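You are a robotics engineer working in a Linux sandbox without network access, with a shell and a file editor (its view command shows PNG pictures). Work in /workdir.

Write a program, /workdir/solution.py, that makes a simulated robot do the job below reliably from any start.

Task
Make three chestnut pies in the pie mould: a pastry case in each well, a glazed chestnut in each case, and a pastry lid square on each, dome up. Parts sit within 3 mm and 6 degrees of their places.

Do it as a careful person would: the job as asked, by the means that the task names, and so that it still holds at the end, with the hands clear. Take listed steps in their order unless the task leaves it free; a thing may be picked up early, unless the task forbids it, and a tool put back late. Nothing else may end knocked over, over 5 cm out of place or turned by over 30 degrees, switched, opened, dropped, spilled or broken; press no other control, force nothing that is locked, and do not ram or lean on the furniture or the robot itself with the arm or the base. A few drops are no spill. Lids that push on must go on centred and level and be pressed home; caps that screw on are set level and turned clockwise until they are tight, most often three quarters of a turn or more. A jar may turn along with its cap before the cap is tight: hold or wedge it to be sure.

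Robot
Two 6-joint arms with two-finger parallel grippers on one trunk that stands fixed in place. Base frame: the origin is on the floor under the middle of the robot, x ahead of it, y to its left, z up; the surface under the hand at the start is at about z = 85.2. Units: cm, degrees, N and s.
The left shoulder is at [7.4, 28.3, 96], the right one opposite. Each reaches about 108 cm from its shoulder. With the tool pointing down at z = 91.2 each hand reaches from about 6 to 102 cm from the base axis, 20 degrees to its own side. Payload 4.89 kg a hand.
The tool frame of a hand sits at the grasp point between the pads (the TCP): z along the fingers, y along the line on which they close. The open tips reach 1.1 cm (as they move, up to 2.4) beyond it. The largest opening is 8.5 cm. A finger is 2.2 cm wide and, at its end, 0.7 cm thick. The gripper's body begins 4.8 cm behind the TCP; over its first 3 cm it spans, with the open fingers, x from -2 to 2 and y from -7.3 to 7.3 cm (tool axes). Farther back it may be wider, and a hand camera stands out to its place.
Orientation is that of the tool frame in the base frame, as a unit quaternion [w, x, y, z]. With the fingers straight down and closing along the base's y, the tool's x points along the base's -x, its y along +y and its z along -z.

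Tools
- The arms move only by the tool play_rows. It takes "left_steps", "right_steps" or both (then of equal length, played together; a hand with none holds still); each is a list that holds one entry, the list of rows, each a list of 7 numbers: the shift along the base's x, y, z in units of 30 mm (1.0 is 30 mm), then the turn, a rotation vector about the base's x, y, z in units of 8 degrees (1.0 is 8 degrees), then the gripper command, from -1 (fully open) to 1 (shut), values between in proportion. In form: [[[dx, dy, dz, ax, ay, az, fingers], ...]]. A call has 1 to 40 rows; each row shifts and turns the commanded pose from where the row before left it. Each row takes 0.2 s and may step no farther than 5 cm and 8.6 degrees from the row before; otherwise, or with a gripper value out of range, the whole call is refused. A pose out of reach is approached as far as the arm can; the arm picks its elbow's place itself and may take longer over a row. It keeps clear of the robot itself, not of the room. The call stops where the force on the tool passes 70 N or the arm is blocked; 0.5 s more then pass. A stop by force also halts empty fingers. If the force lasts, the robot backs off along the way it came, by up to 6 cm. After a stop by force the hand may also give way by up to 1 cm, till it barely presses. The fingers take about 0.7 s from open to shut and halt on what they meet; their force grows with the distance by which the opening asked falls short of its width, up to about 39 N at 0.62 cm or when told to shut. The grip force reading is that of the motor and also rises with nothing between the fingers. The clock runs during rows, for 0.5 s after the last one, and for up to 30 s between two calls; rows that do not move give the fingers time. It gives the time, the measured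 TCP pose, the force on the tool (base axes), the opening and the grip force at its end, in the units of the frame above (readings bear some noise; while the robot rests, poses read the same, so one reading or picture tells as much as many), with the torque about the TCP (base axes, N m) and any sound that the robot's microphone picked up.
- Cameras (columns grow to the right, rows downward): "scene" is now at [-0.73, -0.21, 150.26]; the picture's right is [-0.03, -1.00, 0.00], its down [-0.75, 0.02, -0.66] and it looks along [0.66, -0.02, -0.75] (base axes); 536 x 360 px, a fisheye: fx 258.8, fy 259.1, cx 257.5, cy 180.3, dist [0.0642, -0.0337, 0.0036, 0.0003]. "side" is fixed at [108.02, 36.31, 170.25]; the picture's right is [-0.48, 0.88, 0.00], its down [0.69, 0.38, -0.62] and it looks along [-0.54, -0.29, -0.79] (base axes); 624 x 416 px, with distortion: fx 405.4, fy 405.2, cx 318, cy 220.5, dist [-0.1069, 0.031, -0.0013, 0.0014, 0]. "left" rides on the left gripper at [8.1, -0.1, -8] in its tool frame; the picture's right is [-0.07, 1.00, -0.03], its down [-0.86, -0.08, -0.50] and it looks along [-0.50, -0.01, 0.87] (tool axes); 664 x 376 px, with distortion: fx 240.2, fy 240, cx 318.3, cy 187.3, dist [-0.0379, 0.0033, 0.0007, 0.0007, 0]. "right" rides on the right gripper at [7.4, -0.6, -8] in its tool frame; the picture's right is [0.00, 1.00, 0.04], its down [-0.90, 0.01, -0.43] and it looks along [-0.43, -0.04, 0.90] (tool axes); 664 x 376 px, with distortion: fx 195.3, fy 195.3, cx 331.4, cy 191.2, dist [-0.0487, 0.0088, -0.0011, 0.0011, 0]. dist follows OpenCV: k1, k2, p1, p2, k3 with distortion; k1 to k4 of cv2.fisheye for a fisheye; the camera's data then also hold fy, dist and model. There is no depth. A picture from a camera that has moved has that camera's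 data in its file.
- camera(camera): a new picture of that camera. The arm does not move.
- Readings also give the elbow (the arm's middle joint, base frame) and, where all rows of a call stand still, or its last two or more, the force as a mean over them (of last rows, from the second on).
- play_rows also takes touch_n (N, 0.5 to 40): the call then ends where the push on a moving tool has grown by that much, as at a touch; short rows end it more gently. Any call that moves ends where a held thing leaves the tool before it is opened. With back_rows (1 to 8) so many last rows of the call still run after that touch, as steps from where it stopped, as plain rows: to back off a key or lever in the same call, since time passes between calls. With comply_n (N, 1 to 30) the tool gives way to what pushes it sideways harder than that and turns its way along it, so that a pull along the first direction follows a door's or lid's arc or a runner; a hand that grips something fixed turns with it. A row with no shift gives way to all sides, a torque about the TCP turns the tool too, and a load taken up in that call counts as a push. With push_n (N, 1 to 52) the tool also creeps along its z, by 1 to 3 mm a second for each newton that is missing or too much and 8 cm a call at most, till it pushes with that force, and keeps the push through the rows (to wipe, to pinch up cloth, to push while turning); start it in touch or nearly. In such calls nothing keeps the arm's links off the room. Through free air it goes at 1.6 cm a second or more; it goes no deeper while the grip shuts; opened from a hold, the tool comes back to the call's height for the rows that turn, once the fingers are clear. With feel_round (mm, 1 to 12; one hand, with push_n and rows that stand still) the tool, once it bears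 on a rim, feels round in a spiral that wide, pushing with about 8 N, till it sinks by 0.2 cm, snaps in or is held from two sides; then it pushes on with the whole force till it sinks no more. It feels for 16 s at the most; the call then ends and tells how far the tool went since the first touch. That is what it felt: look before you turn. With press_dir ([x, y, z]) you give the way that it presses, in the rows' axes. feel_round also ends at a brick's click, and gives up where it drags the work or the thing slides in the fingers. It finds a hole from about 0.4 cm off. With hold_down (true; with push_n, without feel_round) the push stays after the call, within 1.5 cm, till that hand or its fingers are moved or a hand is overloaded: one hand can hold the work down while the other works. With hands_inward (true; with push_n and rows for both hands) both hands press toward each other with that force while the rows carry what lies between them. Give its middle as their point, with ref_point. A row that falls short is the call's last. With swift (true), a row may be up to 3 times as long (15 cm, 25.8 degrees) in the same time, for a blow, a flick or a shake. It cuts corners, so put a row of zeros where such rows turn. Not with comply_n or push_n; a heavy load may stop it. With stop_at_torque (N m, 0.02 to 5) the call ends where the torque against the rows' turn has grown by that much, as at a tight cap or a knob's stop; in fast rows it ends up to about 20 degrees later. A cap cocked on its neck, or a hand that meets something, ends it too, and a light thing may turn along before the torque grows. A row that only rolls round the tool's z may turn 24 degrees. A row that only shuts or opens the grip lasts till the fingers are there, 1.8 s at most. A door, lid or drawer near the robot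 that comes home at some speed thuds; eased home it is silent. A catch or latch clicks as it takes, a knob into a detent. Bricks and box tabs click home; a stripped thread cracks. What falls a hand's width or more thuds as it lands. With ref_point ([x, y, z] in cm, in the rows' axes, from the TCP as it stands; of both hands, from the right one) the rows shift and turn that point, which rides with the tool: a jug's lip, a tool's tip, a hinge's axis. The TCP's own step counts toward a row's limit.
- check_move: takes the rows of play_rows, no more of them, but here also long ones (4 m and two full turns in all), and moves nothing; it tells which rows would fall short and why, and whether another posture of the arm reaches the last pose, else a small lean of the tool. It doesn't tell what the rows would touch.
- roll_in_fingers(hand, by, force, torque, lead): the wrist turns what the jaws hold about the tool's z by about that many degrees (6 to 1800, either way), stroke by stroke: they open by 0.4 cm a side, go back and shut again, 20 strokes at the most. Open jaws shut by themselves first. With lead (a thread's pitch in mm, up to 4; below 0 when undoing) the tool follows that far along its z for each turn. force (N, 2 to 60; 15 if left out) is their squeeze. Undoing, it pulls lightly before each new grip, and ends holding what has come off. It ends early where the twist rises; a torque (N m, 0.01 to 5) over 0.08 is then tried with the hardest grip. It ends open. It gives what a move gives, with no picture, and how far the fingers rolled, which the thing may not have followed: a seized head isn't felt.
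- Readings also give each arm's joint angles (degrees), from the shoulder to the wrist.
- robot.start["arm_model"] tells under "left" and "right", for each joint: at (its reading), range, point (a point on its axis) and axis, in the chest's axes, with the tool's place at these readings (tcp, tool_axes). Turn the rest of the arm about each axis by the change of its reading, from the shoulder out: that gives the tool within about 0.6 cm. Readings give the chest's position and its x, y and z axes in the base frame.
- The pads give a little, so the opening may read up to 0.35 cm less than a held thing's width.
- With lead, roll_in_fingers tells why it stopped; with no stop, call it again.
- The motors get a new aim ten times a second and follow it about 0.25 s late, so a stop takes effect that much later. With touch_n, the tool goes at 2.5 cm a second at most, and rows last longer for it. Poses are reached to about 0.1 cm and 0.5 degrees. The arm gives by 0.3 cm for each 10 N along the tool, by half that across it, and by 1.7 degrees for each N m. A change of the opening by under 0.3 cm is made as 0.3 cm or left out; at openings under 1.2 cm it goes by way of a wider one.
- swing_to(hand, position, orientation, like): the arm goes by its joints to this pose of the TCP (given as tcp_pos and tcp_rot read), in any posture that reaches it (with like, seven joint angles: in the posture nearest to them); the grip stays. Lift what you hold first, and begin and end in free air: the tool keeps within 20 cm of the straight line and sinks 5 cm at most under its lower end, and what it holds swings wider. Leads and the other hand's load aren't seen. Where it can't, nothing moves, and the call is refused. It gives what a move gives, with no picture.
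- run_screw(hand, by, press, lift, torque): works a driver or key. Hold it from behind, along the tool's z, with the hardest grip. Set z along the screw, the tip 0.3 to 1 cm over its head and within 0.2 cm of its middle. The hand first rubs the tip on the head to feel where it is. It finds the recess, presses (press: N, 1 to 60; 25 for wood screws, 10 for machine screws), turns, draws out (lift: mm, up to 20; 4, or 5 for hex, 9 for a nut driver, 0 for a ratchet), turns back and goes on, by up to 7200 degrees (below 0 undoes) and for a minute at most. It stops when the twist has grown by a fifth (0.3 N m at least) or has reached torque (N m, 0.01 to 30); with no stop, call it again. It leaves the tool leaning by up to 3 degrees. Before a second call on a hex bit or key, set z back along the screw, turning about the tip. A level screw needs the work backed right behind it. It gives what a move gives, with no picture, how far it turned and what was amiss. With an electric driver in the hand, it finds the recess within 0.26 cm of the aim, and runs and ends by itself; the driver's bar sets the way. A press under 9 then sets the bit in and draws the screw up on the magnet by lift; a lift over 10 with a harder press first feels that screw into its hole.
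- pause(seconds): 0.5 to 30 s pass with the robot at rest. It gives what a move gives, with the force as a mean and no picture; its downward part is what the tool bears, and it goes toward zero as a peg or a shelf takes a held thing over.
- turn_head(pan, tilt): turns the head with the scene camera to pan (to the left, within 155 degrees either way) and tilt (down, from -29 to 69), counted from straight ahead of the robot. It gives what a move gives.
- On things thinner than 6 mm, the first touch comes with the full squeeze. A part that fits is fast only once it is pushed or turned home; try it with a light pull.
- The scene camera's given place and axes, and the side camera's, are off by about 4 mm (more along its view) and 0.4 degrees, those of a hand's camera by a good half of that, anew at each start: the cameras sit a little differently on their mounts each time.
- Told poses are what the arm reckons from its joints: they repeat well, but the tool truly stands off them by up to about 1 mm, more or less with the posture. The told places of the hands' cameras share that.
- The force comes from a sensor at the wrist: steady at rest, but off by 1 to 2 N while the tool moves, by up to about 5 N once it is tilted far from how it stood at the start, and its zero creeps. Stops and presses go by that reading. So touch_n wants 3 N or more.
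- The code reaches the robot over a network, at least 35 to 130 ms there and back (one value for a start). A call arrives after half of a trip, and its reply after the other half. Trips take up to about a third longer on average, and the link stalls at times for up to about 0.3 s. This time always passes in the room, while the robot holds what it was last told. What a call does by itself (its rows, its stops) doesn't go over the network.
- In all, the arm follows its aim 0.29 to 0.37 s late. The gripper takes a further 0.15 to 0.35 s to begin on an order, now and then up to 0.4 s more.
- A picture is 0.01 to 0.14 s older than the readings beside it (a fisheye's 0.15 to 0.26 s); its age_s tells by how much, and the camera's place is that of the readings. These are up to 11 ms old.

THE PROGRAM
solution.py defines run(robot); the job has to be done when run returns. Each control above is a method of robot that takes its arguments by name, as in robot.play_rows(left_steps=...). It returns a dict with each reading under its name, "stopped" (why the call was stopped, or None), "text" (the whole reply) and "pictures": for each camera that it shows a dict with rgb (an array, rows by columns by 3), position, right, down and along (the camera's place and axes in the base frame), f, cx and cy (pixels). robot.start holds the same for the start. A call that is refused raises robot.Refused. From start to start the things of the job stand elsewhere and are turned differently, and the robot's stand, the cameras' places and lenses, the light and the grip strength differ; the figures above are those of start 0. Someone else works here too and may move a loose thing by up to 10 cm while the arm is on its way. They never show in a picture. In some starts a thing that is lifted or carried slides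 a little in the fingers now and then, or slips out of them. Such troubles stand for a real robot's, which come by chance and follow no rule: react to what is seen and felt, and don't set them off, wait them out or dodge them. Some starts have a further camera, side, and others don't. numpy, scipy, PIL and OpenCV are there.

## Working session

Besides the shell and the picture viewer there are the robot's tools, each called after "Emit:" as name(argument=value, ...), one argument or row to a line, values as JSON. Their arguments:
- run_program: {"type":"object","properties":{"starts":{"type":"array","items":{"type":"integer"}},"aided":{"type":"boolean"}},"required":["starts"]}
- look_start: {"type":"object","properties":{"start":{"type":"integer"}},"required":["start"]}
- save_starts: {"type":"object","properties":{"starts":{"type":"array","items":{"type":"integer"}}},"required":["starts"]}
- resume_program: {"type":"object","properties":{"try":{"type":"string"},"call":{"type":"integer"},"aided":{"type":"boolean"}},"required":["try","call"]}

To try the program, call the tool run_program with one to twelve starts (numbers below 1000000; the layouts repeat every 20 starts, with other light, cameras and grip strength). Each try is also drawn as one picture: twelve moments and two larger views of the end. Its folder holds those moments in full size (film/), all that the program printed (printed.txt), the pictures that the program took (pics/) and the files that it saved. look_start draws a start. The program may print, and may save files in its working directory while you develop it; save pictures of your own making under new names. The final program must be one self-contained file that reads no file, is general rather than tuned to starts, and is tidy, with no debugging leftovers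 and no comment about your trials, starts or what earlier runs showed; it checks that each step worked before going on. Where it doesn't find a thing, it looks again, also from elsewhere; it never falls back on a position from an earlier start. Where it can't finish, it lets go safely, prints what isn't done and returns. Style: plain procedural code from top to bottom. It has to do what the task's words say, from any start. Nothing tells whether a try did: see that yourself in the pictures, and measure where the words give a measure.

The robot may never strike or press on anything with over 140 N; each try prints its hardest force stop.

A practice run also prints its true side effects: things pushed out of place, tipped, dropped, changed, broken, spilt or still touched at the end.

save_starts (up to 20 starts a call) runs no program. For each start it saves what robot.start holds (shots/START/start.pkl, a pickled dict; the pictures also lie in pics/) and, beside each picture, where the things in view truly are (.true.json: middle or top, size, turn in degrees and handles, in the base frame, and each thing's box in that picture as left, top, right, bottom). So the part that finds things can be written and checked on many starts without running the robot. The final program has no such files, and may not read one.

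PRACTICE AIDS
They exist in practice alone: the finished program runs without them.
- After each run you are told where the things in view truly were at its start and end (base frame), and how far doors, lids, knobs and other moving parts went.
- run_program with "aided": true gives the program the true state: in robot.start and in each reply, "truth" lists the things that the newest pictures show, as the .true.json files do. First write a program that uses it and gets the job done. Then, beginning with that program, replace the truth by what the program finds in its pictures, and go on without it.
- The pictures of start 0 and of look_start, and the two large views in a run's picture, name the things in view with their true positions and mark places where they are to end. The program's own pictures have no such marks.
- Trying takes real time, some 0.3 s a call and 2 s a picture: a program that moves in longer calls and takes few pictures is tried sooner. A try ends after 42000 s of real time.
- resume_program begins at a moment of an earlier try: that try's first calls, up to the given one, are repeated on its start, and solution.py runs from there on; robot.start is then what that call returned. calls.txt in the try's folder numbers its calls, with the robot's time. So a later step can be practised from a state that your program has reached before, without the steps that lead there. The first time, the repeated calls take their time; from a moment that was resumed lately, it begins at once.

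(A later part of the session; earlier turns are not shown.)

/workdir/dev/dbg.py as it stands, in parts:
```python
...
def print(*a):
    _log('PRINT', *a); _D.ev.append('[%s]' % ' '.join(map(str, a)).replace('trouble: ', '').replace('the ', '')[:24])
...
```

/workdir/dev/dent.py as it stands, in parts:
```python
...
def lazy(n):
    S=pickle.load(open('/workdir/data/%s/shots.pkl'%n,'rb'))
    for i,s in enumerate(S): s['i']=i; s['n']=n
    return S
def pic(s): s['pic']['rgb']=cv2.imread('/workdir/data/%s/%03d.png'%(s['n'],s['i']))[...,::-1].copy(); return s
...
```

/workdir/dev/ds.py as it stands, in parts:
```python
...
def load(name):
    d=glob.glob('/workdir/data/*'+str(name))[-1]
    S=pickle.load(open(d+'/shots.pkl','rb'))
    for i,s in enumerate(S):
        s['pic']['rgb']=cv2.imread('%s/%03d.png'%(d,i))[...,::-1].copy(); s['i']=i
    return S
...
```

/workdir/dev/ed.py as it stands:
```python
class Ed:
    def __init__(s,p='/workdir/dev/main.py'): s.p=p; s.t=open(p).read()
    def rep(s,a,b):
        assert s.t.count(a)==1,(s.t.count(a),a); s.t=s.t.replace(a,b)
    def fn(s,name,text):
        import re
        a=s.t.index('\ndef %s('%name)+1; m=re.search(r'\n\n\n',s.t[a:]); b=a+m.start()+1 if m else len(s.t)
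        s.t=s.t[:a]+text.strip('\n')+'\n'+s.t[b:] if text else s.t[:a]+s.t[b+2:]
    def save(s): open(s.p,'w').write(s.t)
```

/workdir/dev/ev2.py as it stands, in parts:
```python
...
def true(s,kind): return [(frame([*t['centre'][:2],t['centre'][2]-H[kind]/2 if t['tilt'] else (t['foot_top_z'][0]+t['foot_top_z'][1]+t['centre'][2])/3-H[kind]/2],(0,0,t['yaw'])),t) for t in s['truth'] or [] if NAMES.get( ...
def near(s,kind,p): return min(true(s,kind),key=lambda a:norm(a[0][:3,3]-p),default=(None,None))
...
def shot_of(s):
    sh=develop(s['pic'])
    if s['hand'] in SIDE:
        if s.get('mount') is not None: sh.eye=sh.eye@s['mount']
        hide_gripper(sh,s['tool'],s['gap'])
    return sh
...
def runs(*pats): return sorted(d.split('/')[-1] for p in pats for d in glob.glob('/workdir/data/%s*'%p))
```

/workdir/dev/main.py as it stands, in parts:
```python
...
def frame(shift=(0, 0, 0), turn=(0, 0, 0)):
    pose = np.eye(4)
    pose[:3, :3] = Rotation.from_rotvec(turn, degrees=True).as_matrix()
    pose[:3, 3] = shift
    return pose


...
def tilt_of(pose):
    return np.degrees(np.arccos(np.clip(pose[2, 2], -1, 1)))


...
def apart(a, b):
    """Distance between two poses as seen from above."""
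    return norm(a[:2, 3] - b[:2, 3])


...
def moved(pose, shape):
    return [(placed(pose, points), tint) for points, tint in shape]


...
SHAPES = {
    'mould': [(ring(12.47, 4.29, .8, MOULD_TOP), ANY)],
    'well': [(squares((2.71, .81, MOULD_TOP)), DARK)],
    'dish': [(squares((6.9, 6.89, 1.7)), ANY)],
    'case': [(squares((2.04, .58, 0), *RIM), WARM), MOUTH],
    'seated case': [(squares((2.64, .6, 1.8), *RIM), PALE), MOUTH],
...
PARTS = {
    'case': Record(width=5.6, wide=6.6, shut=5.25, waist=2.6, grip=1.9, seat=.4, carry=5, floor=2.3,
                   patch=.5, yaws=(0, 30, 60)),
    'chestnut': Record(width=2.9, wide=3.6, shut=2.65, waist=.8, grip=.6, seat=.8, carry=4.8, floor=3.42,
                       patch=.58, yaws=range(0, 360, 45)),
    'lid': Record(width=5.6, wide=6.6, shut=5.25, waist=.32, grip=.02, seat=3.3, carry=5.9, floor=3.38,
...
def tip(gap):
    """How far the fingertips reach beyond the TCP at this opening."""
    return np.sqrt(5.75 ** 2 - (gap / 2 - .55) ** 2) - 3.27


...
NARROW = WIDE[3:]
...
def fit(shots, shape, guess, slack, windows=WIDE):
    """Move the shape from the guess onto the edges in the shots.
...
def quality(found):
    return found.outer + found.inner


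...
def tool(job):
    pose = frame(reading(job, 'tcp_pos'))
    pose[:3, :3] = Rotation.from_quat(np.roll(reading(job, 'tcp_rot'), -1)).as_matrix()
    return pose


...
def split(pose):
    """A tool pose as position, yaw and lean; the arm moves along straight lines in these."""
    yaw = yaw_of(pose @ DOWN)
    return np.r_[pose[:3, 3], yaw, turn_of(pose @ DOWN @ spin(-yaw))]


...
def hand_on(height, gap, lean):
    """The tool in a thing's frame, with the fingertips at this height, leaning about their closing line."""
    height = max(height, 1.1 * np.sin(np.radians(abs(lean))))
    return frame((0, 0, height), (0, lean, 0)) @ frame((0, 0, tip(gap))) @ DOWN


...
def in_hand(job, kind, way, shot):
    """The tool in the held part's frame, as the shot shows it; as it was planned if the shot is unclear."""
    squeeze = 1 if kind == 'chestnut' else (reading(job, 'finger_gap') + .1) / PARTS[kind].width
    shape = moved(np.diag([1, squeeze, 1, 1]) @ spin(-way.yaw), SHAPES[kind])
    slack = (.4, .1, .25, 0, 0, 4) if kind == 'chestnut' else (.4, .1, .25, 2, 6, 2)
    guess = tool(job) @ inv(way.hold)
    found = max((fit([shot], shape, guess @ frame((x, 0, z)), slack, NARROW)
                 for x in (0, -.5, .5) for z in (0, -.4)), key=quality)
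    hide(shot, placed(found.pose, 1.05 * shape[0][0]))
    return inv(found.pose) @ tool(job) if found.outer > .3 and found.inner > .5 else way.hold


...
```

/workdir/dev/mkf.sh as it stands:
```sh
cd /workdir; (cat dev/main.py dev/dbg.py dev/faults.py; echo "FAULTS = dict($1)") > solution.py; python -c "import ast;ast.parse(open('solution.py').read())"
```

```bash
cd /workdir/dev && for s in 313 410; do grep -h "inspect ('c[a-z]*', 0)\|NUDGE  0\|calibrated" ../runs/042_start$s/log.txt | sed 's/ t0.0>//g' | cut -c1-140; grep "track" ../runs/042_start$s/log.txt | awk '{printf "%s,%s,%s ",$4,$5,$7}' | tr -d '<' | cut -c1-420; echo; done; grep -h "inspect ('lid\|ADJ\|calibrated" ../runs/042_start504/log.txt | sed 's/ t0.0>//g' | cut -c1-140;  grep -h "in_hand" ../runs/042_start504/log.txt | tail -3
```

```text
40    calibrated <65.39 -7.52 85.45 y-141.7 [ 0.09  0.23 -0.29]
75    inspect ('case', 0) <0.02 -0.05 0.40 y0.3 85.85 y-141.6 t0.9> o0.99 i0.94 s1.00 TRUE [ 0.08  0.02  0.05 -0.12  0.  ]
146    inspect ('case', 0) <0.00 -0.07 0.40 y0.4 85.84 y-141.5 t0.8> o0.99 i0.92 s1.00 TRUE [ 0.08  0.01  0.05 -0.08  0.  ]
330    inspect ('chestnut', 0) <-0.22 0.14 0.80 y7.0 86.25 y-176.1 o0.55 i0.55 s1.00 TRUE [-0.16  0.21  0.05  1.82  0.  ]
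330 NUDGE  0 <72.13 -2.52 86.25 y-134.8 180 0.22
343    inspect ('chestnut', 0) <0.11 0.11 0.80 y-4.1 86.25 y-145.9 o0.84 i0.84 s1.00 TRUE [0.2  0.18 0.05 1.83 0.  ]
343 NUDGE  0 <71.84 -2.71 86.25 y-145.9 90 0.14
363    inspect ('chestnut', 0) <0.10 0.08 0.80 y-1.2 86.25 y-143.0 o0.83 i0.83 s1.00 TRUE [0.2  0.18 0.05 1.82 0.  ]
364    inspect ('chestnut', 0) <0.08 0.11 0.80 y6.7 86.25 y-141.3 o0.76 i0.76 s1.00 TRUE [0.2  0.19 0.05 1.8  0.  ]
65.42,-7.56,y-141.8 65.41,-7.57,y-141.9 65.40,-7.53,y-141.9 65.34,-7.48,y-141.9 65.42,-7.54,y-141.9 65.38,-7.56,y-141.9 65.40,-7.60,y-141.9 65.38,-7.55,y-141.9 65.37,-7.52,y-141.8 65.39,-7.54,y-141.7 65.37,-7.52,y-141.8 65.37,-7.52,y-141.8 65.37,-7.53,y-141.8 65.41,-7.57,y-141.8 65.38,-7.57,y-141.8 65.37,-7.57,y-141.8 65.44,-7.60,y-141.8 65.42,-7.61,y-141.8 65.41,-7.63,y-141.8 65.37,-7.64,y-141.8 65.39,-7.61,y-141.8 

40    calibrated <62.30 -10.76 85.31 y63.1 [ 0.02 -0.06 -0.27]
107    inspect ('case', 0) <0.03 -0.09 0.40 y90.5  85.75 y153.5 t1.0> o1.00 i0.92 s1.00 TRUE [-0.07 -0.05  0.05  0.91  0.  ]
144    inspect ('case', 0) <0.04 -0.09 0.40 y90.5  85.79 y153.6 t0.8> o0.99 i0.85 s1.00 TRUE [-0.07 -0.05  0.05  0.91  0.  ]
241    inspect ('chestnut', 0) <-0.06 0.04 0.80 y3.8 0 86.11 y64.0 o0.65 i0.65 s1.00 TRUE [-0.16  0.13  0.05  1.89  0.  ]
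286    inspect ('chestnut', 0) <-0.07 0.01 0.80 y0.5 6 86.11 y63.6 o0.71 i0.71 s1.00 TRUE [-0.16  0.13  0.05  1.9   0.  ]
62.30,-10.78,y63.1 62.29,-10.79,y63.1 62.29,-10.76,y63.0 62.29,-10.76,y63.1 62.28,-10.78,y63.0 62.28,-10.79,y63.1 62.25,-10.79,y63.1 62.28,-10.77,y63.1 62.29,-10.79,y63.1 62.29,-10.82,y63.0 62.26,-10.80,y63.1 62.27,-10.81,y63.1 62.30,-10.79,y63.1 62.27,-10.75,y63.1 62.30,-10.81,y63.1 62.26,-10.80,y63.1 62.28,-10.80,y63.1 62.28,-10.79,y63.1 62.30,-10.78,y63.1 62.27,-10.81,y63.1 62.32,-10.84,y63.0 62.26,-10.82,y63.1 62

43    calibrated <61.24 -6.30 85.21 y49.9 [-0.01  0.06  0.71]
477    inspect ('lid', 2) <0.05 0.56 3.30 y-0.7 7 88.66 y48.4 t2.0> o0.81 i0.93 s1.00 TRUE [ 0.06  0.54  0.   -1.11  0.  ]
477 ADJUST  lid 2 <72.87 -0.07 88.51 y48.4
498    inspect ('lid', 2) <0.03 0.04 3.30 y89.9  88.52 y139.1 t0.6> o1.00 i0.95 s1.00 TRUE [ 0.02 -0.02  0.   -0.11  0.  ]
531    inspect ('lid', 1) <0.14 0.59 3.30 y0.0 7 88.65 y49.2 t2.2> o0.87 i0.94 s1.00 TRUE [ 0.18  0.55  0.   -0.08  0.  ]
531 ADJUST  lid 1 <67.55 -6.16 88.51 y49.1
552    inspect ('lid', 1) <0.07 -0.00 3.30 y0.0 7 88.67 y49.1 t0.7> o0.95 i0.94 s1.00 TRUE [ 0.14 -0.01  0.   -0.07  0.  ]
587    inspect ('lid', 0) <0.01 0.05 3.30 y90.2  88.54 y139.4 t0.5> o0.99 i0.95 s1.00 TRUE [ 0.05  0.1   0.   -0.15  0.  ]
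588    inspect ('lid', 0) <0.02 0.05 3.30 y90.2  88.57 y139.4 t0.5> o0.99 i0.95 s1.00 TRUE [ 0.05  0.09  0.   -0.14  0.  ]
590    inspect ('lid', 1) <0.07 0.00 3.30 y-0.0 5 88.65 y49.1 t0.7> o0.96 i0.94 s1.00 TRUE [ 0.14 -0.01  0.   -0.08  0.  ]
592    inspect ('lid', 2) <0.04 0.03 3.30 y89.9  88.54 y139.1 t0.6> o0.99 i0.95 s1.00 TRUE [ 0.02 -0.03  0.   -0.15  0.  ]
466    in_hand <0.60 -0.01 -0.63 y0.1 t1.5>  o0.56 i0.95 s0.67 5.24 1.2
521    in_hand <0.47 -0.01 -0.60 y-0.0 t1.4>  o0.47 i0.95 s0.67 5.28 1.4
575    in_hand <0.04 0.02 -0.10 y-0.1 t0.8>  o0.48 i0.95 s0.67 5.28 1.4
```

```bash
cd /workdir/dev && cat > t46.py <<'E'
from dent import *
import re
rows=[]
for n in runs(*sys.argv[1:]):
    t=open('../runs/%s/log.txt'%n).read(); S=lazy(n)
    for x in re.finditer(r"PLACE  (case|lid) .* q(\d+) lean(\d+).*\n\d+ +pic (\d+) place",t):
        k,q,lean,i=x.group(1),int(x.group(2)),int(x.group(3)),int(x.group(4)); s=pic(S[i]); part=PARTS[k]
        lean*=np.sign(s['tool'][2,0]) ; shut=5.0 if n<'042' else 5.25
        hold=min((hand_on(part.grip,shut,l) for l in (lean,-lean)),key=lambda h:tilt_of(s['tool']@inv(h)))
        guess=s['tool']@inv(hold); T,tt=near(s,k,guess[:3,3])
        if T is None or apart(T,guess)>2 or not true(s,'mould'): continue
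        d=guess[:3,:3].T@(T-guess+s['mould']-true(s,'mould')[0][0])[:3,3]
        sh=shot_of(s); shape=moved(np.diag([1,(s['gap']+.1)/5.6,1,1]),SHAPES[k])
        Fs=[fit([sh],shape,guess@frame((x,0,z)),(.4,.1,.25,2,6,2),NARROW) for x in (0,-.5,.5) for z in (0,-.4)]
        rows.append((n,i,k,d,tt['tilt'],[(quality(f),(inv(guess)@f.pose)[:3,3]) for f in Fs])); s['pic'].pop('rgb')
pickle.dump(rows,open('/workdir/v/t46.pkl','wb'))
for r in rows:
    b=max(r[5],key=lambda a:a[0])
    if norm(r[3])>.3 or norm(b[1]-r[3])>.3: print(r[0][:3],r[0][9:],*r[1:5],'best %.2f'%b[0],b[1],'nominal %.2f'%r[5][0][0],r[5][0][1])
for pen in (0,.1,.2,.3,.5):
    E=np.array([max(r[5],key=lambda a:a[0]-pen*norm(a[1]))[1]-r[3] for r in rows]); print(pen,len(E),'rms',np.sqrt((E**2).mean(0)).round(3),'max',abs(E).max(0))
E
python t46.py 024 026 027 031 033 042
```

```text
024 200 85 lid [ 0.1  -0.07 -0.26] 0 best 1.23 [ 0.49 -0.03 -0.65] nominal 1.23 [ 0.04 -0.03 -0.2 ]
024 201 8 case [-0.08  0.05 -0.54] 1 best 1.37 [-0.06  0.01 -0.5 ] nominal 0.75 [ 0.28 -0.01 -0.1 ]
024 201 16 case [-0.13  0.06 -0.63] 0 best 1.54 [-0.01 -0.   -0.67] nominal 0.77 [ 0.22 -0.01 -0.17]
024 208 61 lid [ 0.13 -0.   -0.28] 1 best 1.53 [ 0.07 -0.01 -0.32] nominal 1.52 [ 0.03 -0.01 -0.28]
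024 208 69 lid [ 0.07 -0.07 -0.3 ] 0 best 1.54 [ 0.04 -0.02 -0.22] nominal 1.54 [ 0.04 -0.02 -0.22]
024 219 8 case [ 0.04  0.01 -0.51] 1 best 1.67 [-0.01  0.01 -0.47] nominal 1.67 [-0.01  0.01 -0.47]
024 219 59 lid [ 0.12 -0.09 -0.33] 0 best 1.50 [ 0.06  0.04 -0.2 ] nominal 1.50 [-0.    0.04 -0.16]
026 203 8 case [-4.35  4.5  -0.12] 0 best 1.84 [ 0.02  0.01 -0.1 ] nominal 1.84 [ 0.02  0.01 -0.1 ]
027 302 54 lid [-0.01  0.01 -0.47] 0 best 1.51 [ 0.02  0.01 -0.56] nominal 1.50 [-0.04  0.02 -0.49]
027 306 61 lid [ 0.12  0.12 -0.29] 0 best 1.53 [ 0.16  0.02 -0.32] nominal 1.52 [ 0.09  0.02 -0.25]
027 309 45 lid [ 0.05  0.13 -0.41] 0 best 1.55 [ 0.15  0.   -0.45] nominal 1.55 [ 0.09  0.   -0.39]
027 309 49 lid [-0.04  0.1  -0.34] 0 best 1.53 [ 0.14 -0.02 -0.46] nominal 1.51 [ 0.02 -0.03 -0.34]
027 309 53 lid [ 0.07  0.07 -0.34] 0 best 1.53 [ 0.17 -0.03 -0.43] nominal 1.50 [ 0.06 -0.04 -0.31]
027 310 49 lid [ 0.04  0.09 -0.34] 1 best 1.54 [ 0.15 -0.02 -0.46] nominal 1.53 [ 0.07 -0.03 -0.38]
027 310 53 lid [ 0.    0.05 -0.32] 0 best 1.55 [ 0.18 -0.02 -0.42] nominal 1.54 [ 0.12 -0.03 -0.35]
027 311 48 lid [ 0.   -0.01 -0.36] 1 best 1.56 [ 0.15  0.02 -0.37] nominal 1.56 [ 0.09  0.02 -0.31]
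027 311 52 lid [ 0.06 -0.05 -0.32] 0 best 1.55 [ 0.11  0.02 -0.34] nominal 1.55 [ 0.06  0.02 -0.28]
027 311 56 lid [-0.02 -0.02 -0.33] 0 best 1.56 [ 0.06  0.03 -0.36] nominal 1.56 [ 0.    0.03 -0.3 ]
027 312 16 case [ 0.16 -0.01 -0.63] 0 best 1.58 [-0.02 -0.04 -0.62] nominal 0.90 [ 0.09 -0.06 -0.24]
027 317 12 case [ 0.02  0.02 -0.51] 0 best 1.75 [ 0.01  0.02 -0.51] nominal 1.74 [ 0.01  0.02 -0.5 ]
027 317 51 lid [ 0.13  0.11 -0.39] 0 best 1.52 [ 0.14 -0.01 -0.4 ] nominal 1.52 [ 0.11 -0.01 -0.36]
027 317 55 lid [ 0.12  0.07 -0.29] 0 best 1.52 [ 0.19 -0.03 -0.37] nominal 1.52 [ 0.14 -0.03 -0.32]
027 317 59 lid [ 0.15  0.15 -0.26] 0 best 1.51 [ 0.15 -0.02 -0.33] nominal 1.51 [ 0.12 -0.01 -0.29]
031 414 16 case [ 0.04  0.04 -0.48] 0 best 1.72 [-0.05  0.   -0.37] nominal 1.71 [-0.03  0.   -0.39]
031 414 25 case [ 0.11 -0.01 -0.47] 0 best 1.77 [ 0.2  -0.01 -0.53] nominal 1.76 [ 0.18 -0.01 -0.5 ]
033 416 31 case [-0.05  0.06 -0.68] 0 best 1.41 [-0.1   0.04 -0.66] nominal 0.63 [ 0.22 -0.03 -0.33]
042 410 42 lid [-0.04 -0.08 -0.31] 0 best 1.58 [-0.02  0.02 -0.28] nominal 1.58 [-0.02  0.02 -0.28]
042 410 62 lid [ 0.11 -0.07 -0.29] 6 best 1.57 [-0.    0.03 -0.26] nominal 1.57 [-0.    0.03 -0.26]
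042 504 8 case [-5.37 -3.85  0.05] 0 best 1.80 [-0.06  0.02 -0.02] nominal 1.80 [-0.08  0.02  0.  ]
042 504 52 lid [-0.02  0.   -0.04] 0 best 1.51 [ 0.6  -0.01 -0.63] nominal 1.39 [ 0.08 -0.   -0.14]
042 504 57 lid [-0.05  0.09 -0.12] 0 best 1.43 [ 0.47 -0.01 -0.6 ] nominal 1.37 [ 0.03  0.02 -0.18]
0 152 rms [0.57 0.48 0.09] max [5.32 4.49 0.58]
0.1 152 rms [0.56 0.48 0.07] max [5.32 4.49 0.58]
0.2 152 rms [0.56 0.48 0.05] max [5.32 4.49 0.16]
0.3 152 rms [0.56 0.48 0.05] max [5.32 4.49 0.16]
0.5 152 rms [0.56 0.48 0.05] max [5.32 4.49 0.16]
```

```bash
cd /workdir/dev && python - <<'E'
from dent import *
import re
rows=pickle.load(open('/workdir/v/t46.pkl','rb'))
import itertools
for n,g in itertools.groupby(rows,key=lambda r:r[0]):
    g=list(g); t=open('../runs/%s/log.txt'%n).read(); sl=[]
    for b in t.split('PLACE  ')[1:]:
        b=b.split('place  ->')[0]
        if 'left the tool' in b and 'FAULT' not in b: 
            x=re.search(r"(\d+) +STOP stopped in row (\d+).*left the tool.*<(\S+) (\S+) (\S+)",b); p=re.search(r"<(\S+) (\S+) (\S+)",b); d=np.array(x.groups()[2:],float)-np.array(p.groups(),float)
            sl.append('%s@%.0f,%.0f'%(b[:2],norm(d[:2]),d[2]))
    print(n[:3],n[9:],'case',*['%d'%(100*r[3][2]) for r in g if r[2]=='case'][:4],'lid',*['%d'%(100*r[3][2]) for r in g if r[2]=='lid'][:4],*sl,*re.findall(r'calibrated.* +(\S+) *\]',t))
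E
```

```text
024 200 case -9 -11 -8 lid -23 -27 -26 -0.08
024 201 case -54 1 -63 lid -20 -17 -16 0.02
024 208 case -3 -13 -4 lid -28 -14 -30 -0.19
024 219 case -51 -5 -4 lid -21 -24 -32 0.11
026 203 case -11 -10 -9 lid -0.04
026 205 case -9 -11 -18 lid -0.55
026 208 case -8 -4 -3 lid -0.2
027 302 case 1 0 -6 lid -27 -47 -10 -0.25
027 304 case -7 -12 -6 lid -21 -22 -19 0.19
027 306 case -11 -11 -8 lid -20 -29 li@32,7 -0.48 0.12
027 307 case -2 -2 -3 lid -0.21
027 309 case -14 -13 -10 lid -41 -33 -34 0.19 -0.37
027 310 case -5 -5 -7 lid -33 -31 -28 ca@47,9 li@11,7 li@21,8 0.03
027 311 case -13 -7 -16 lid -36 -32 -32 -0.48
027 312 case -2 -7 -63 lid -20 -20 li@15,7 0.19 0.01
027 313 case -6 -3 -20 lid -22 -19 -26 -0.29
027 317 case -16 -51 -13 lid -39 -29 -26 -0.49
031 400 case -12 -10 -4 lid -19 -7 -12 -0.31
031 405 case -4 -19 -7 lid -20 2 -16 li@0,7 -0.49
031 414 case -47 9 -46 -14 lid -13 -10 ca@0,8 li@11,8 -0.32 0.13
031 418 case -8 -23 -2 lid -14 -14 -0.41
033 415 case -19 -12 -7 lid -16 -13 -0.06 -0.26
033 416 case -2 -10 -67 lid -19 -5 -10 0.54
033 418 case -2 -12 -16 lid -6 -20 -13 -0.41
042 313 case -10 -4 -11 lid -8 -16 -11 -0.29
042 410 case -16 -4 -4 lid -31 -6 -29 li@32,7 -0.27
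042 411 case -7 -12 -15 lid -14 -11 -20 -0.09
042 504 case 4 -6 -2 lid -4 -12 -6 0.71
```

```bash
cd /workdir/dev && cat > t47.py <<'E'
from dent import *
import re
for n in runs(*sys.argv[1:]):
    t=open('../runs/%s/log.txt'%n).read(); S=lazy(n); out=[]
    for b in t.split('PICK  ')[1:]:
        k=b.split()[0]
        if k=='chestnut' or 'pick  -> True' not in b[:1500]: continue
        s=S[int(re.search(r'pic (\d+) pick',b).group(1))]; x=re.search(r"grip 5\.\d\d (\S+) \S+ \[.*, (\S+)\] <(\S+) (\S+) (\S+) \S+ t(\S+)> err \[.* (\S+) *\]",b); g=np.array(x.groups(),float)
        T,tt=near(s,k,g[2:5]); h=re.search(r"in_hand <\S+ \S+ (\S+)",b)
        if g[5]>1 or tt['tilt'] or not h: continue
        out.append('%s %d(e%d F%.1f h%d)'%(k[0],100*(g[4]-tip(g[0])-T[2,3]-PARTS[k].grip),100*g[6],g[1],100*float(h.group(1))))
    print(n[:3],n[9:],*out[2:6])
E
python t47.py 024 027 042
```

```text
024 200 c 4(e9 F2.3 h-5) l 24(e5 F1.9 h-24) l 20(e4 F1.8 h-16) l 17(e2 F2.3 h0)
024 201 l 27(e7 F1.2 h-20) l 25(e5 F0.9 h-11)
024 208 l 20(e12 F3.0 h-16) l 0(e-1 F0.6 h0) l 15(e4 F1.5 h-11)
024 219 l 6(e-2 F1.0 h0) l 9(e-1 F1.1 h-4)
027 302 c 7(e6 F0.7 h-10) l 28(e7 F2.8 h-17) l 16(e0 F2.5 h-51) l 13(e1 F2.4 h-5)
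027 304 c 2(e3 F1.7 h-5) l 18(e5 F2.4 h-11) l 20(e7 F2.2 h-12) l 19(e6 F2.0 h-10)
027 306 l 21(e5 F1.3 h-15) l 26(e6 F1.9 h-17)
027 307
027 309 c 8(e5 F2.1 h-7) l 39(e12 F3.1 h-37) l 34(e5 F2.6 h-31) l 34(e13 F2.9 h-33)
027 310 l 23(e7 F2.1 h-36) l 32(e9 F1.8 h-27)
027 311 c 11(e10 F2.4 h-6) l 28(e10 F1.6 h-23) l 22(e2 F2.5 h-17) l 27(e12 F2.2 h-18)
027 312 c 4(e3 F1.2 h-63) l 21(e-2 F1.3 h-14) l 24(e6 F1.6 h-14)
027 313 c 10(e14 F2.1 h-16) l 20(e5 F-0.7 h-34) l 16(e-5 F-1.6 h-11) l 19(e8 F0.0 h-33)
027 317 c 3(e7 F1.7 h-11) l 21(e5 F2.0 h-28) l 20(e7 F2.3 h-23) l 19(e7 F1.7 h-24)
042 313 c 6(e9 F0.3 h-10) l 6(e4 F0.7 h-22) l 12(e5 F0.9 h-30) l 9(e9 F0.4 h-24)
042 410 c 7(e5 F1.6 h-3) l 11(e4 F1.3 h-28) l 9(e0 F1.6 h-3)
042 411 c 0(e8 F1.8 h-15) l -7(e3 F1.4 h-12) l -9(e1 F0.9 h-10) l -2(e0 F1.9 h-23)
042 504 c 2(e-3 F1.1 h-6) l 12(e3 F2.1 h-63) l 10(e5 F2.6 h-60) l 8(e2 F1.8 h-10)
```

```bash
cd /workdir/dev && python - <<'E'
from ed import *
e=Ed()
e.rep('''    found = max((fit([shot], shape, guess @ frame((x, 0, z)), slack, NARROW)
                 for x in (0, -.5, .5) for z in (0, -.4)), key=quality)
''','''    fits = [fit([shot], shape, guess @ frame((x, 0, z)), slack, NARROW) for x in (0, -.5, .5) for z in (0, -.4)]
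    found = max(fits, key=lambda f: quality(f) - .3 * norm((f.pose - guess)[:3, 3]))
''')
e.save()
E
sh mkf.sh "case=3,chestnut=1,lid=3,tilted=.6"
```

```text
(no output)
```

Emit:
run_program(
  starts=[412,417,419],
  aided=true,
)

```text
start 412: the program ran to its end; ended at 964 s after 548 calls; force stops 0; side effects: none; picture: runs/043_start412/film.png
truly, at the start (base frame, cm): pie mould middle [54.9, 26.5, 85.3], turned 85.0 degrees; pastry case middle [41.6, 38.2, 85.7], turned -126.0 degrees; glazed chestnut middle [43.4, 22.1, 85.8], turned 28.0 degrees; pastry lid middle [37.0, 1.6, 85.7], turned 113.0 degrees; pastry case middle [47.8, 49.5, 86.3], turned -22.0 degrees; glazed chestnut middle [38.2, 23.2, 85.8], turned -131.0 degrees; pastry lid middle [55.7, 46.3, 85.7], turned -130.0 degrees; pastry case middle [44.9, 6.0, 86.3], turned 142.0 degrees; glazed chestnut middle [39.8, 18.6, 85.8], turned 97.0 degrees; pastry lid middle [54.0, 4.1, 85.7], turned -168.0 degrees; green board middle [46.7, 4.7, 84.5], turned 95.0 degrees; blue board middle [48.1, 48.4, 84.5], turned 85.0 degrees; shallow chestnut dish middle [40.8, 21.3, 85.1], turned 79.0 degrees; scale power button middle [67.2, 64.0, 86.0], slid to -0.0 (shut 0.0, open 0.2)
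truly, at the end (base frame, cm): pie mould middle [54.9, 26.5, 85.3], turned 85.0 degrees; pastry case middle [55.0, 26.5, 86.1], turned 174.0 degrees; glazed chestnut middle [55.7, 34.6, 86.1], turned 84.0 degrees; pastry lid middle [55.7, 34.7, 88.4], turned 175.0 degrees; pastry case middle [54.1, 18.5, 86.1], turned -95.0 degrees; glazed chestnut middle [54.1, 18.5, 86.1], turned -95.0 degrees; pastry lid middle [54.1, 18.4, 88.4], turned 174.0 degrees; pastry case middle [55.6, 34.7, 86.1], turned 172.0 degrees; glazed chestnut middle [54.9, 26.5, 86.1], turned 84.0 degrees; pastry lid middle [55.0, 26.5, 88.4], turned 175.0 degrees; blue board middle [48.4, 48.2, 84.5], turned 85.0 degrees; scale power button middle [67.2, 64.0, 86.0], slid to -0.0 (shut 0.0, open 0.2); kitchen scale middle [68.2, 70.5, 85.4], turned 41.0 degrees
truly, parts that move: scale power button slides from 0 (shut) to 2 (open) mm: -0 at the start, -0 to -0 on the way, -0 at the end; scale tare button slides from 0 (shut) to 2 (open) mm: -0 at the start, -0 to -0 on the way, -0 at the end
M ca C F drop !check !check ca S(t1 true t0 d8.7) U(c-1 l0 r0) ca ca ca S(none true t0 d21.8) ca C F ca / ch DROP !check !check !check ch S(t2 true t0 d0.2) D ch S(t4 true t0 d0.2) N N N ch S(t179 true t0 d0.6) N ch S(t2 true t0 d0.1) N T T / N N li DROP !check !check !check li drop !check !check !check li S(t31 true t31 d0.1) U(c1 l15 r0) li li li /
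OK 0.17 0.11 0.10 | 0.17 0.05 0.08 | 0.06 0.10 0.04 | 121 pics

start 417: the program ran to its end; ended at 1454 s after 808 calls; force stops 0; side effects: none; picture: runs/043_start417/film.png
truly, at the start (base frame, cm): pie mould middle [69.1, -10.9, 85.5], turned -132.0 degrees; pastry case middle [79.3, 23.1, 85.8], turned -53.0 degrees; glazed chestnut middle [52.8, -7.0, 85.9], turned 95.0 degrees; pastry lid middle [43.5, -14.9, 85.9], turned 129.0 degrees; pastry case middle [68.8, 6.2, 85.8], turned -50.0 degrees; glazed chestnut middle [51.3, 0.3, 85.9], turned 114.0 degrees; pastry lid middle [50.1, -22.2, 85.9], turned 43.0 degrees; pastry case middle [85.0, 1.1, 86.4], turned -11.0 degrees; glazed chestnut middle [48.4, -6.5, 85.9], turned -49.0 degrees; pastry lid middle [57.9, -26.9, 85.9], turned -47.0 degrees; shallow chestnut dish middle [51.7, -3.6, 85.2], turned 38.0 degrees; green board middle [51.4, -22.8, 84.7], turned 51.0 degrees; blue board middle [80.9, 7.5, 84.7], turned 44.0 degrees
truly, at the end (base frame, cm): pie mould middle [69.1, -10.9, 85.5], turned -132.0 degrees; pastry case middle [74.7, -4.8, 86.2], turned -132.0 degrees; glazed chestnut middle [74.6, -4.9, 86.2], turned 45.0 degrees; pastry lid middle [69.3, -11.0, 88.6], turned 138.0 degrees; pastry case middle [69.2, -11.0, 86.2], turned -42.0 degrees; glazed chestnut middle [63.6, -17.1, 86.2], turned 53.0 degrees; pastry lid middle [74.7, -4.9, 88.6], turned 48.0 degrees; pastry case middle [63.6, -17.0, 86.2], turned -41.0 degrees; glazed chestnut middle [69.2, -11.0, 86.2], turned 37.0 degrees; pastry lid middle [65.6, -16.7, 88.4], turned -41.0 degrees
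truly, parts that move: scale power button slides from 0 (shut) to 2 (open) mm: -0 at the start, -0 to -0 on the way, -0 at the end; scale tare button slides from 0 (shut) to 2 (open) mm: -0 at the start, -0 to -0 on the way, -0 at the end
M ca C F drop !check !check !check ca S(t161 true t163 d0.1) U(c12 l60 r-85) slip ca S(t75 true t76 d0.1) U(c2 l60 r0) T ca S(t0 true t0 d0.1) U(c-0 l-20 r0) T T ca ca drop !check !check !check ca S(t76 true t76 d0.1) U(c1 l55 r0) T ca DROP !check !check !check ca !pick ca S(none true t0 d10.8) !pick ca ca ca ca ca S(none true t0 d12.4) ca S(none true t0 d12.2) ca S(none true t0 d12.4) / ch D ch D ch N ch D ch ch DROP !check ch S(t177 true t0 d0.5) D ch S(t2 true t0 d0.1) N / li li drop !check !check li S(none true t16 d2.8) li li S(none true t16 d2.6) li S(none true t16 d2.6) li S(none true t16 d2.9) li li li li / li C F li S(none true t16 d2.9) li S(none true t16 d2.3) li S(none true t16 d2.9) li li li li [not done: no lid at its ]
BAD 0.06 0.15 0.14 | 0.11/y5 0.15/y-11 0.12/y-3 | 2.00/t16 0.22 0.17 | 214 pics

start 419: the program ran to its end; ended at 1212 s after 662 calls; force stops 0; side effects: none; picture: runs/043_start419/film.png
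truly, at the start (base frame, cm): pie mould middle [83.9, -8.9, 86.1], turned 76.0 degrees; pastry case middle [74.7, -36.3, 87.0], turned -159.0 degrees; glazed chestnut middle [74.2, -11.1, 86.5], turned -116.0 degrees; pastry lid middle [71.1, 12.3, 86.5], turned -87.0 degrees; pastry case middle [67.7, 4.3, 86.4], turned -169.0 degrees; glazed chestnut middle [68.1, -8.2, 86.5], turned -170.0 degrees; pastry lid middle [80.7, 12.1, 86.5], turned 12.0 degrees; pastry case middle [66.6, -35.8, 87.0], turned 23.0 degrees; glazed chestnut middle [67.1, -13.0, 86.5], turned -176.0 degrees; pastry lid middle [86.5, -36.6, 86.5], turned 139.0 degrees; blue board middle [69.7, 14.4, 85.3], turned 88.0 degrees; green board middle [76.0, -34.5, 85.3], turned 92.0 degrees; kitchen scale middle [83.3, 32.4, 86.1], turned 63.0 degrees; scale power button middle [84.8, 26.0, 86.7], slid to -0.0 (shut 0.0, open 0.2); shallow chestnut dish middle [69.5, -10.7, 85.8], turned 75.0 degrees; scale tare button middle [88.5, 34.9, 86.7], slid to -0.0 (shut 0.0, open 0.2)
truly, at the end (base frame, cm): pie mould middle [83.9, -8.9, 86.1], turned 76.0 degrees; pastry case middle [84.0, -8.9, 86.8], turned -104.0 degrees; glazed chestnut middle [84.0, -8.9, 86.8], turned -95.0 degrees; pastry lid middle [83.9, -8.9, 89.2], turned -104.0 degrees; pastry case middle [82.0, -16.7, 86.8], turned 167.0 degrees; glazed chestnut middle [81.9, -16.7, 86.8], turned 73.0 degrees; pastry lid middle [85.9, -0.9, 89.2], turned -14.0 degrees; pastry case middle [85.9, -0.8, 86.8], turned -13.0 degrees; glazed chestnut middle [86.0, -0.9, 86.8], turned 73.0 degrees; pastry lid middle [82.0, -16.8, 89.2], turned 76.0 degrees
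truly, parts that move: scale power button slides from 0 (shut) to 2 (open) mm: -0 at the start, -0 to -0 on the way, -0 at the end; scale tare button slides from 0 (shut) to 2 (open) mm: -0 at the start, -0 to -0 on the way, -0 at the end
M ca C F ca DROP !check !check ca drop !check !check ca S(t76 true t76 d0.1) U(c2 l60 r0) ca ca / ch N ch D ch N N N ch D ch DROP !check ch S(t141 true t140 d0.1) U(c9 l60 r-60) T ch S(t2 true t0 d0.1) N / li drop !check !check !check li S(t27 true t27 d0.1) U(c1 l10 r0) li li li drop !check li drop !check li T [fingers met something on] li T [fingers met something on] li T [fingers met something on] li T [fingers met something on] li S(t26 true t27 d0.1) U(c4 l35 r0) li /
OK 0.18 0.11 0.16 | 0.19/y-3 0.11/y9 0.18/y-3 | 0.08 0.00 0.07 | 127 pics
```

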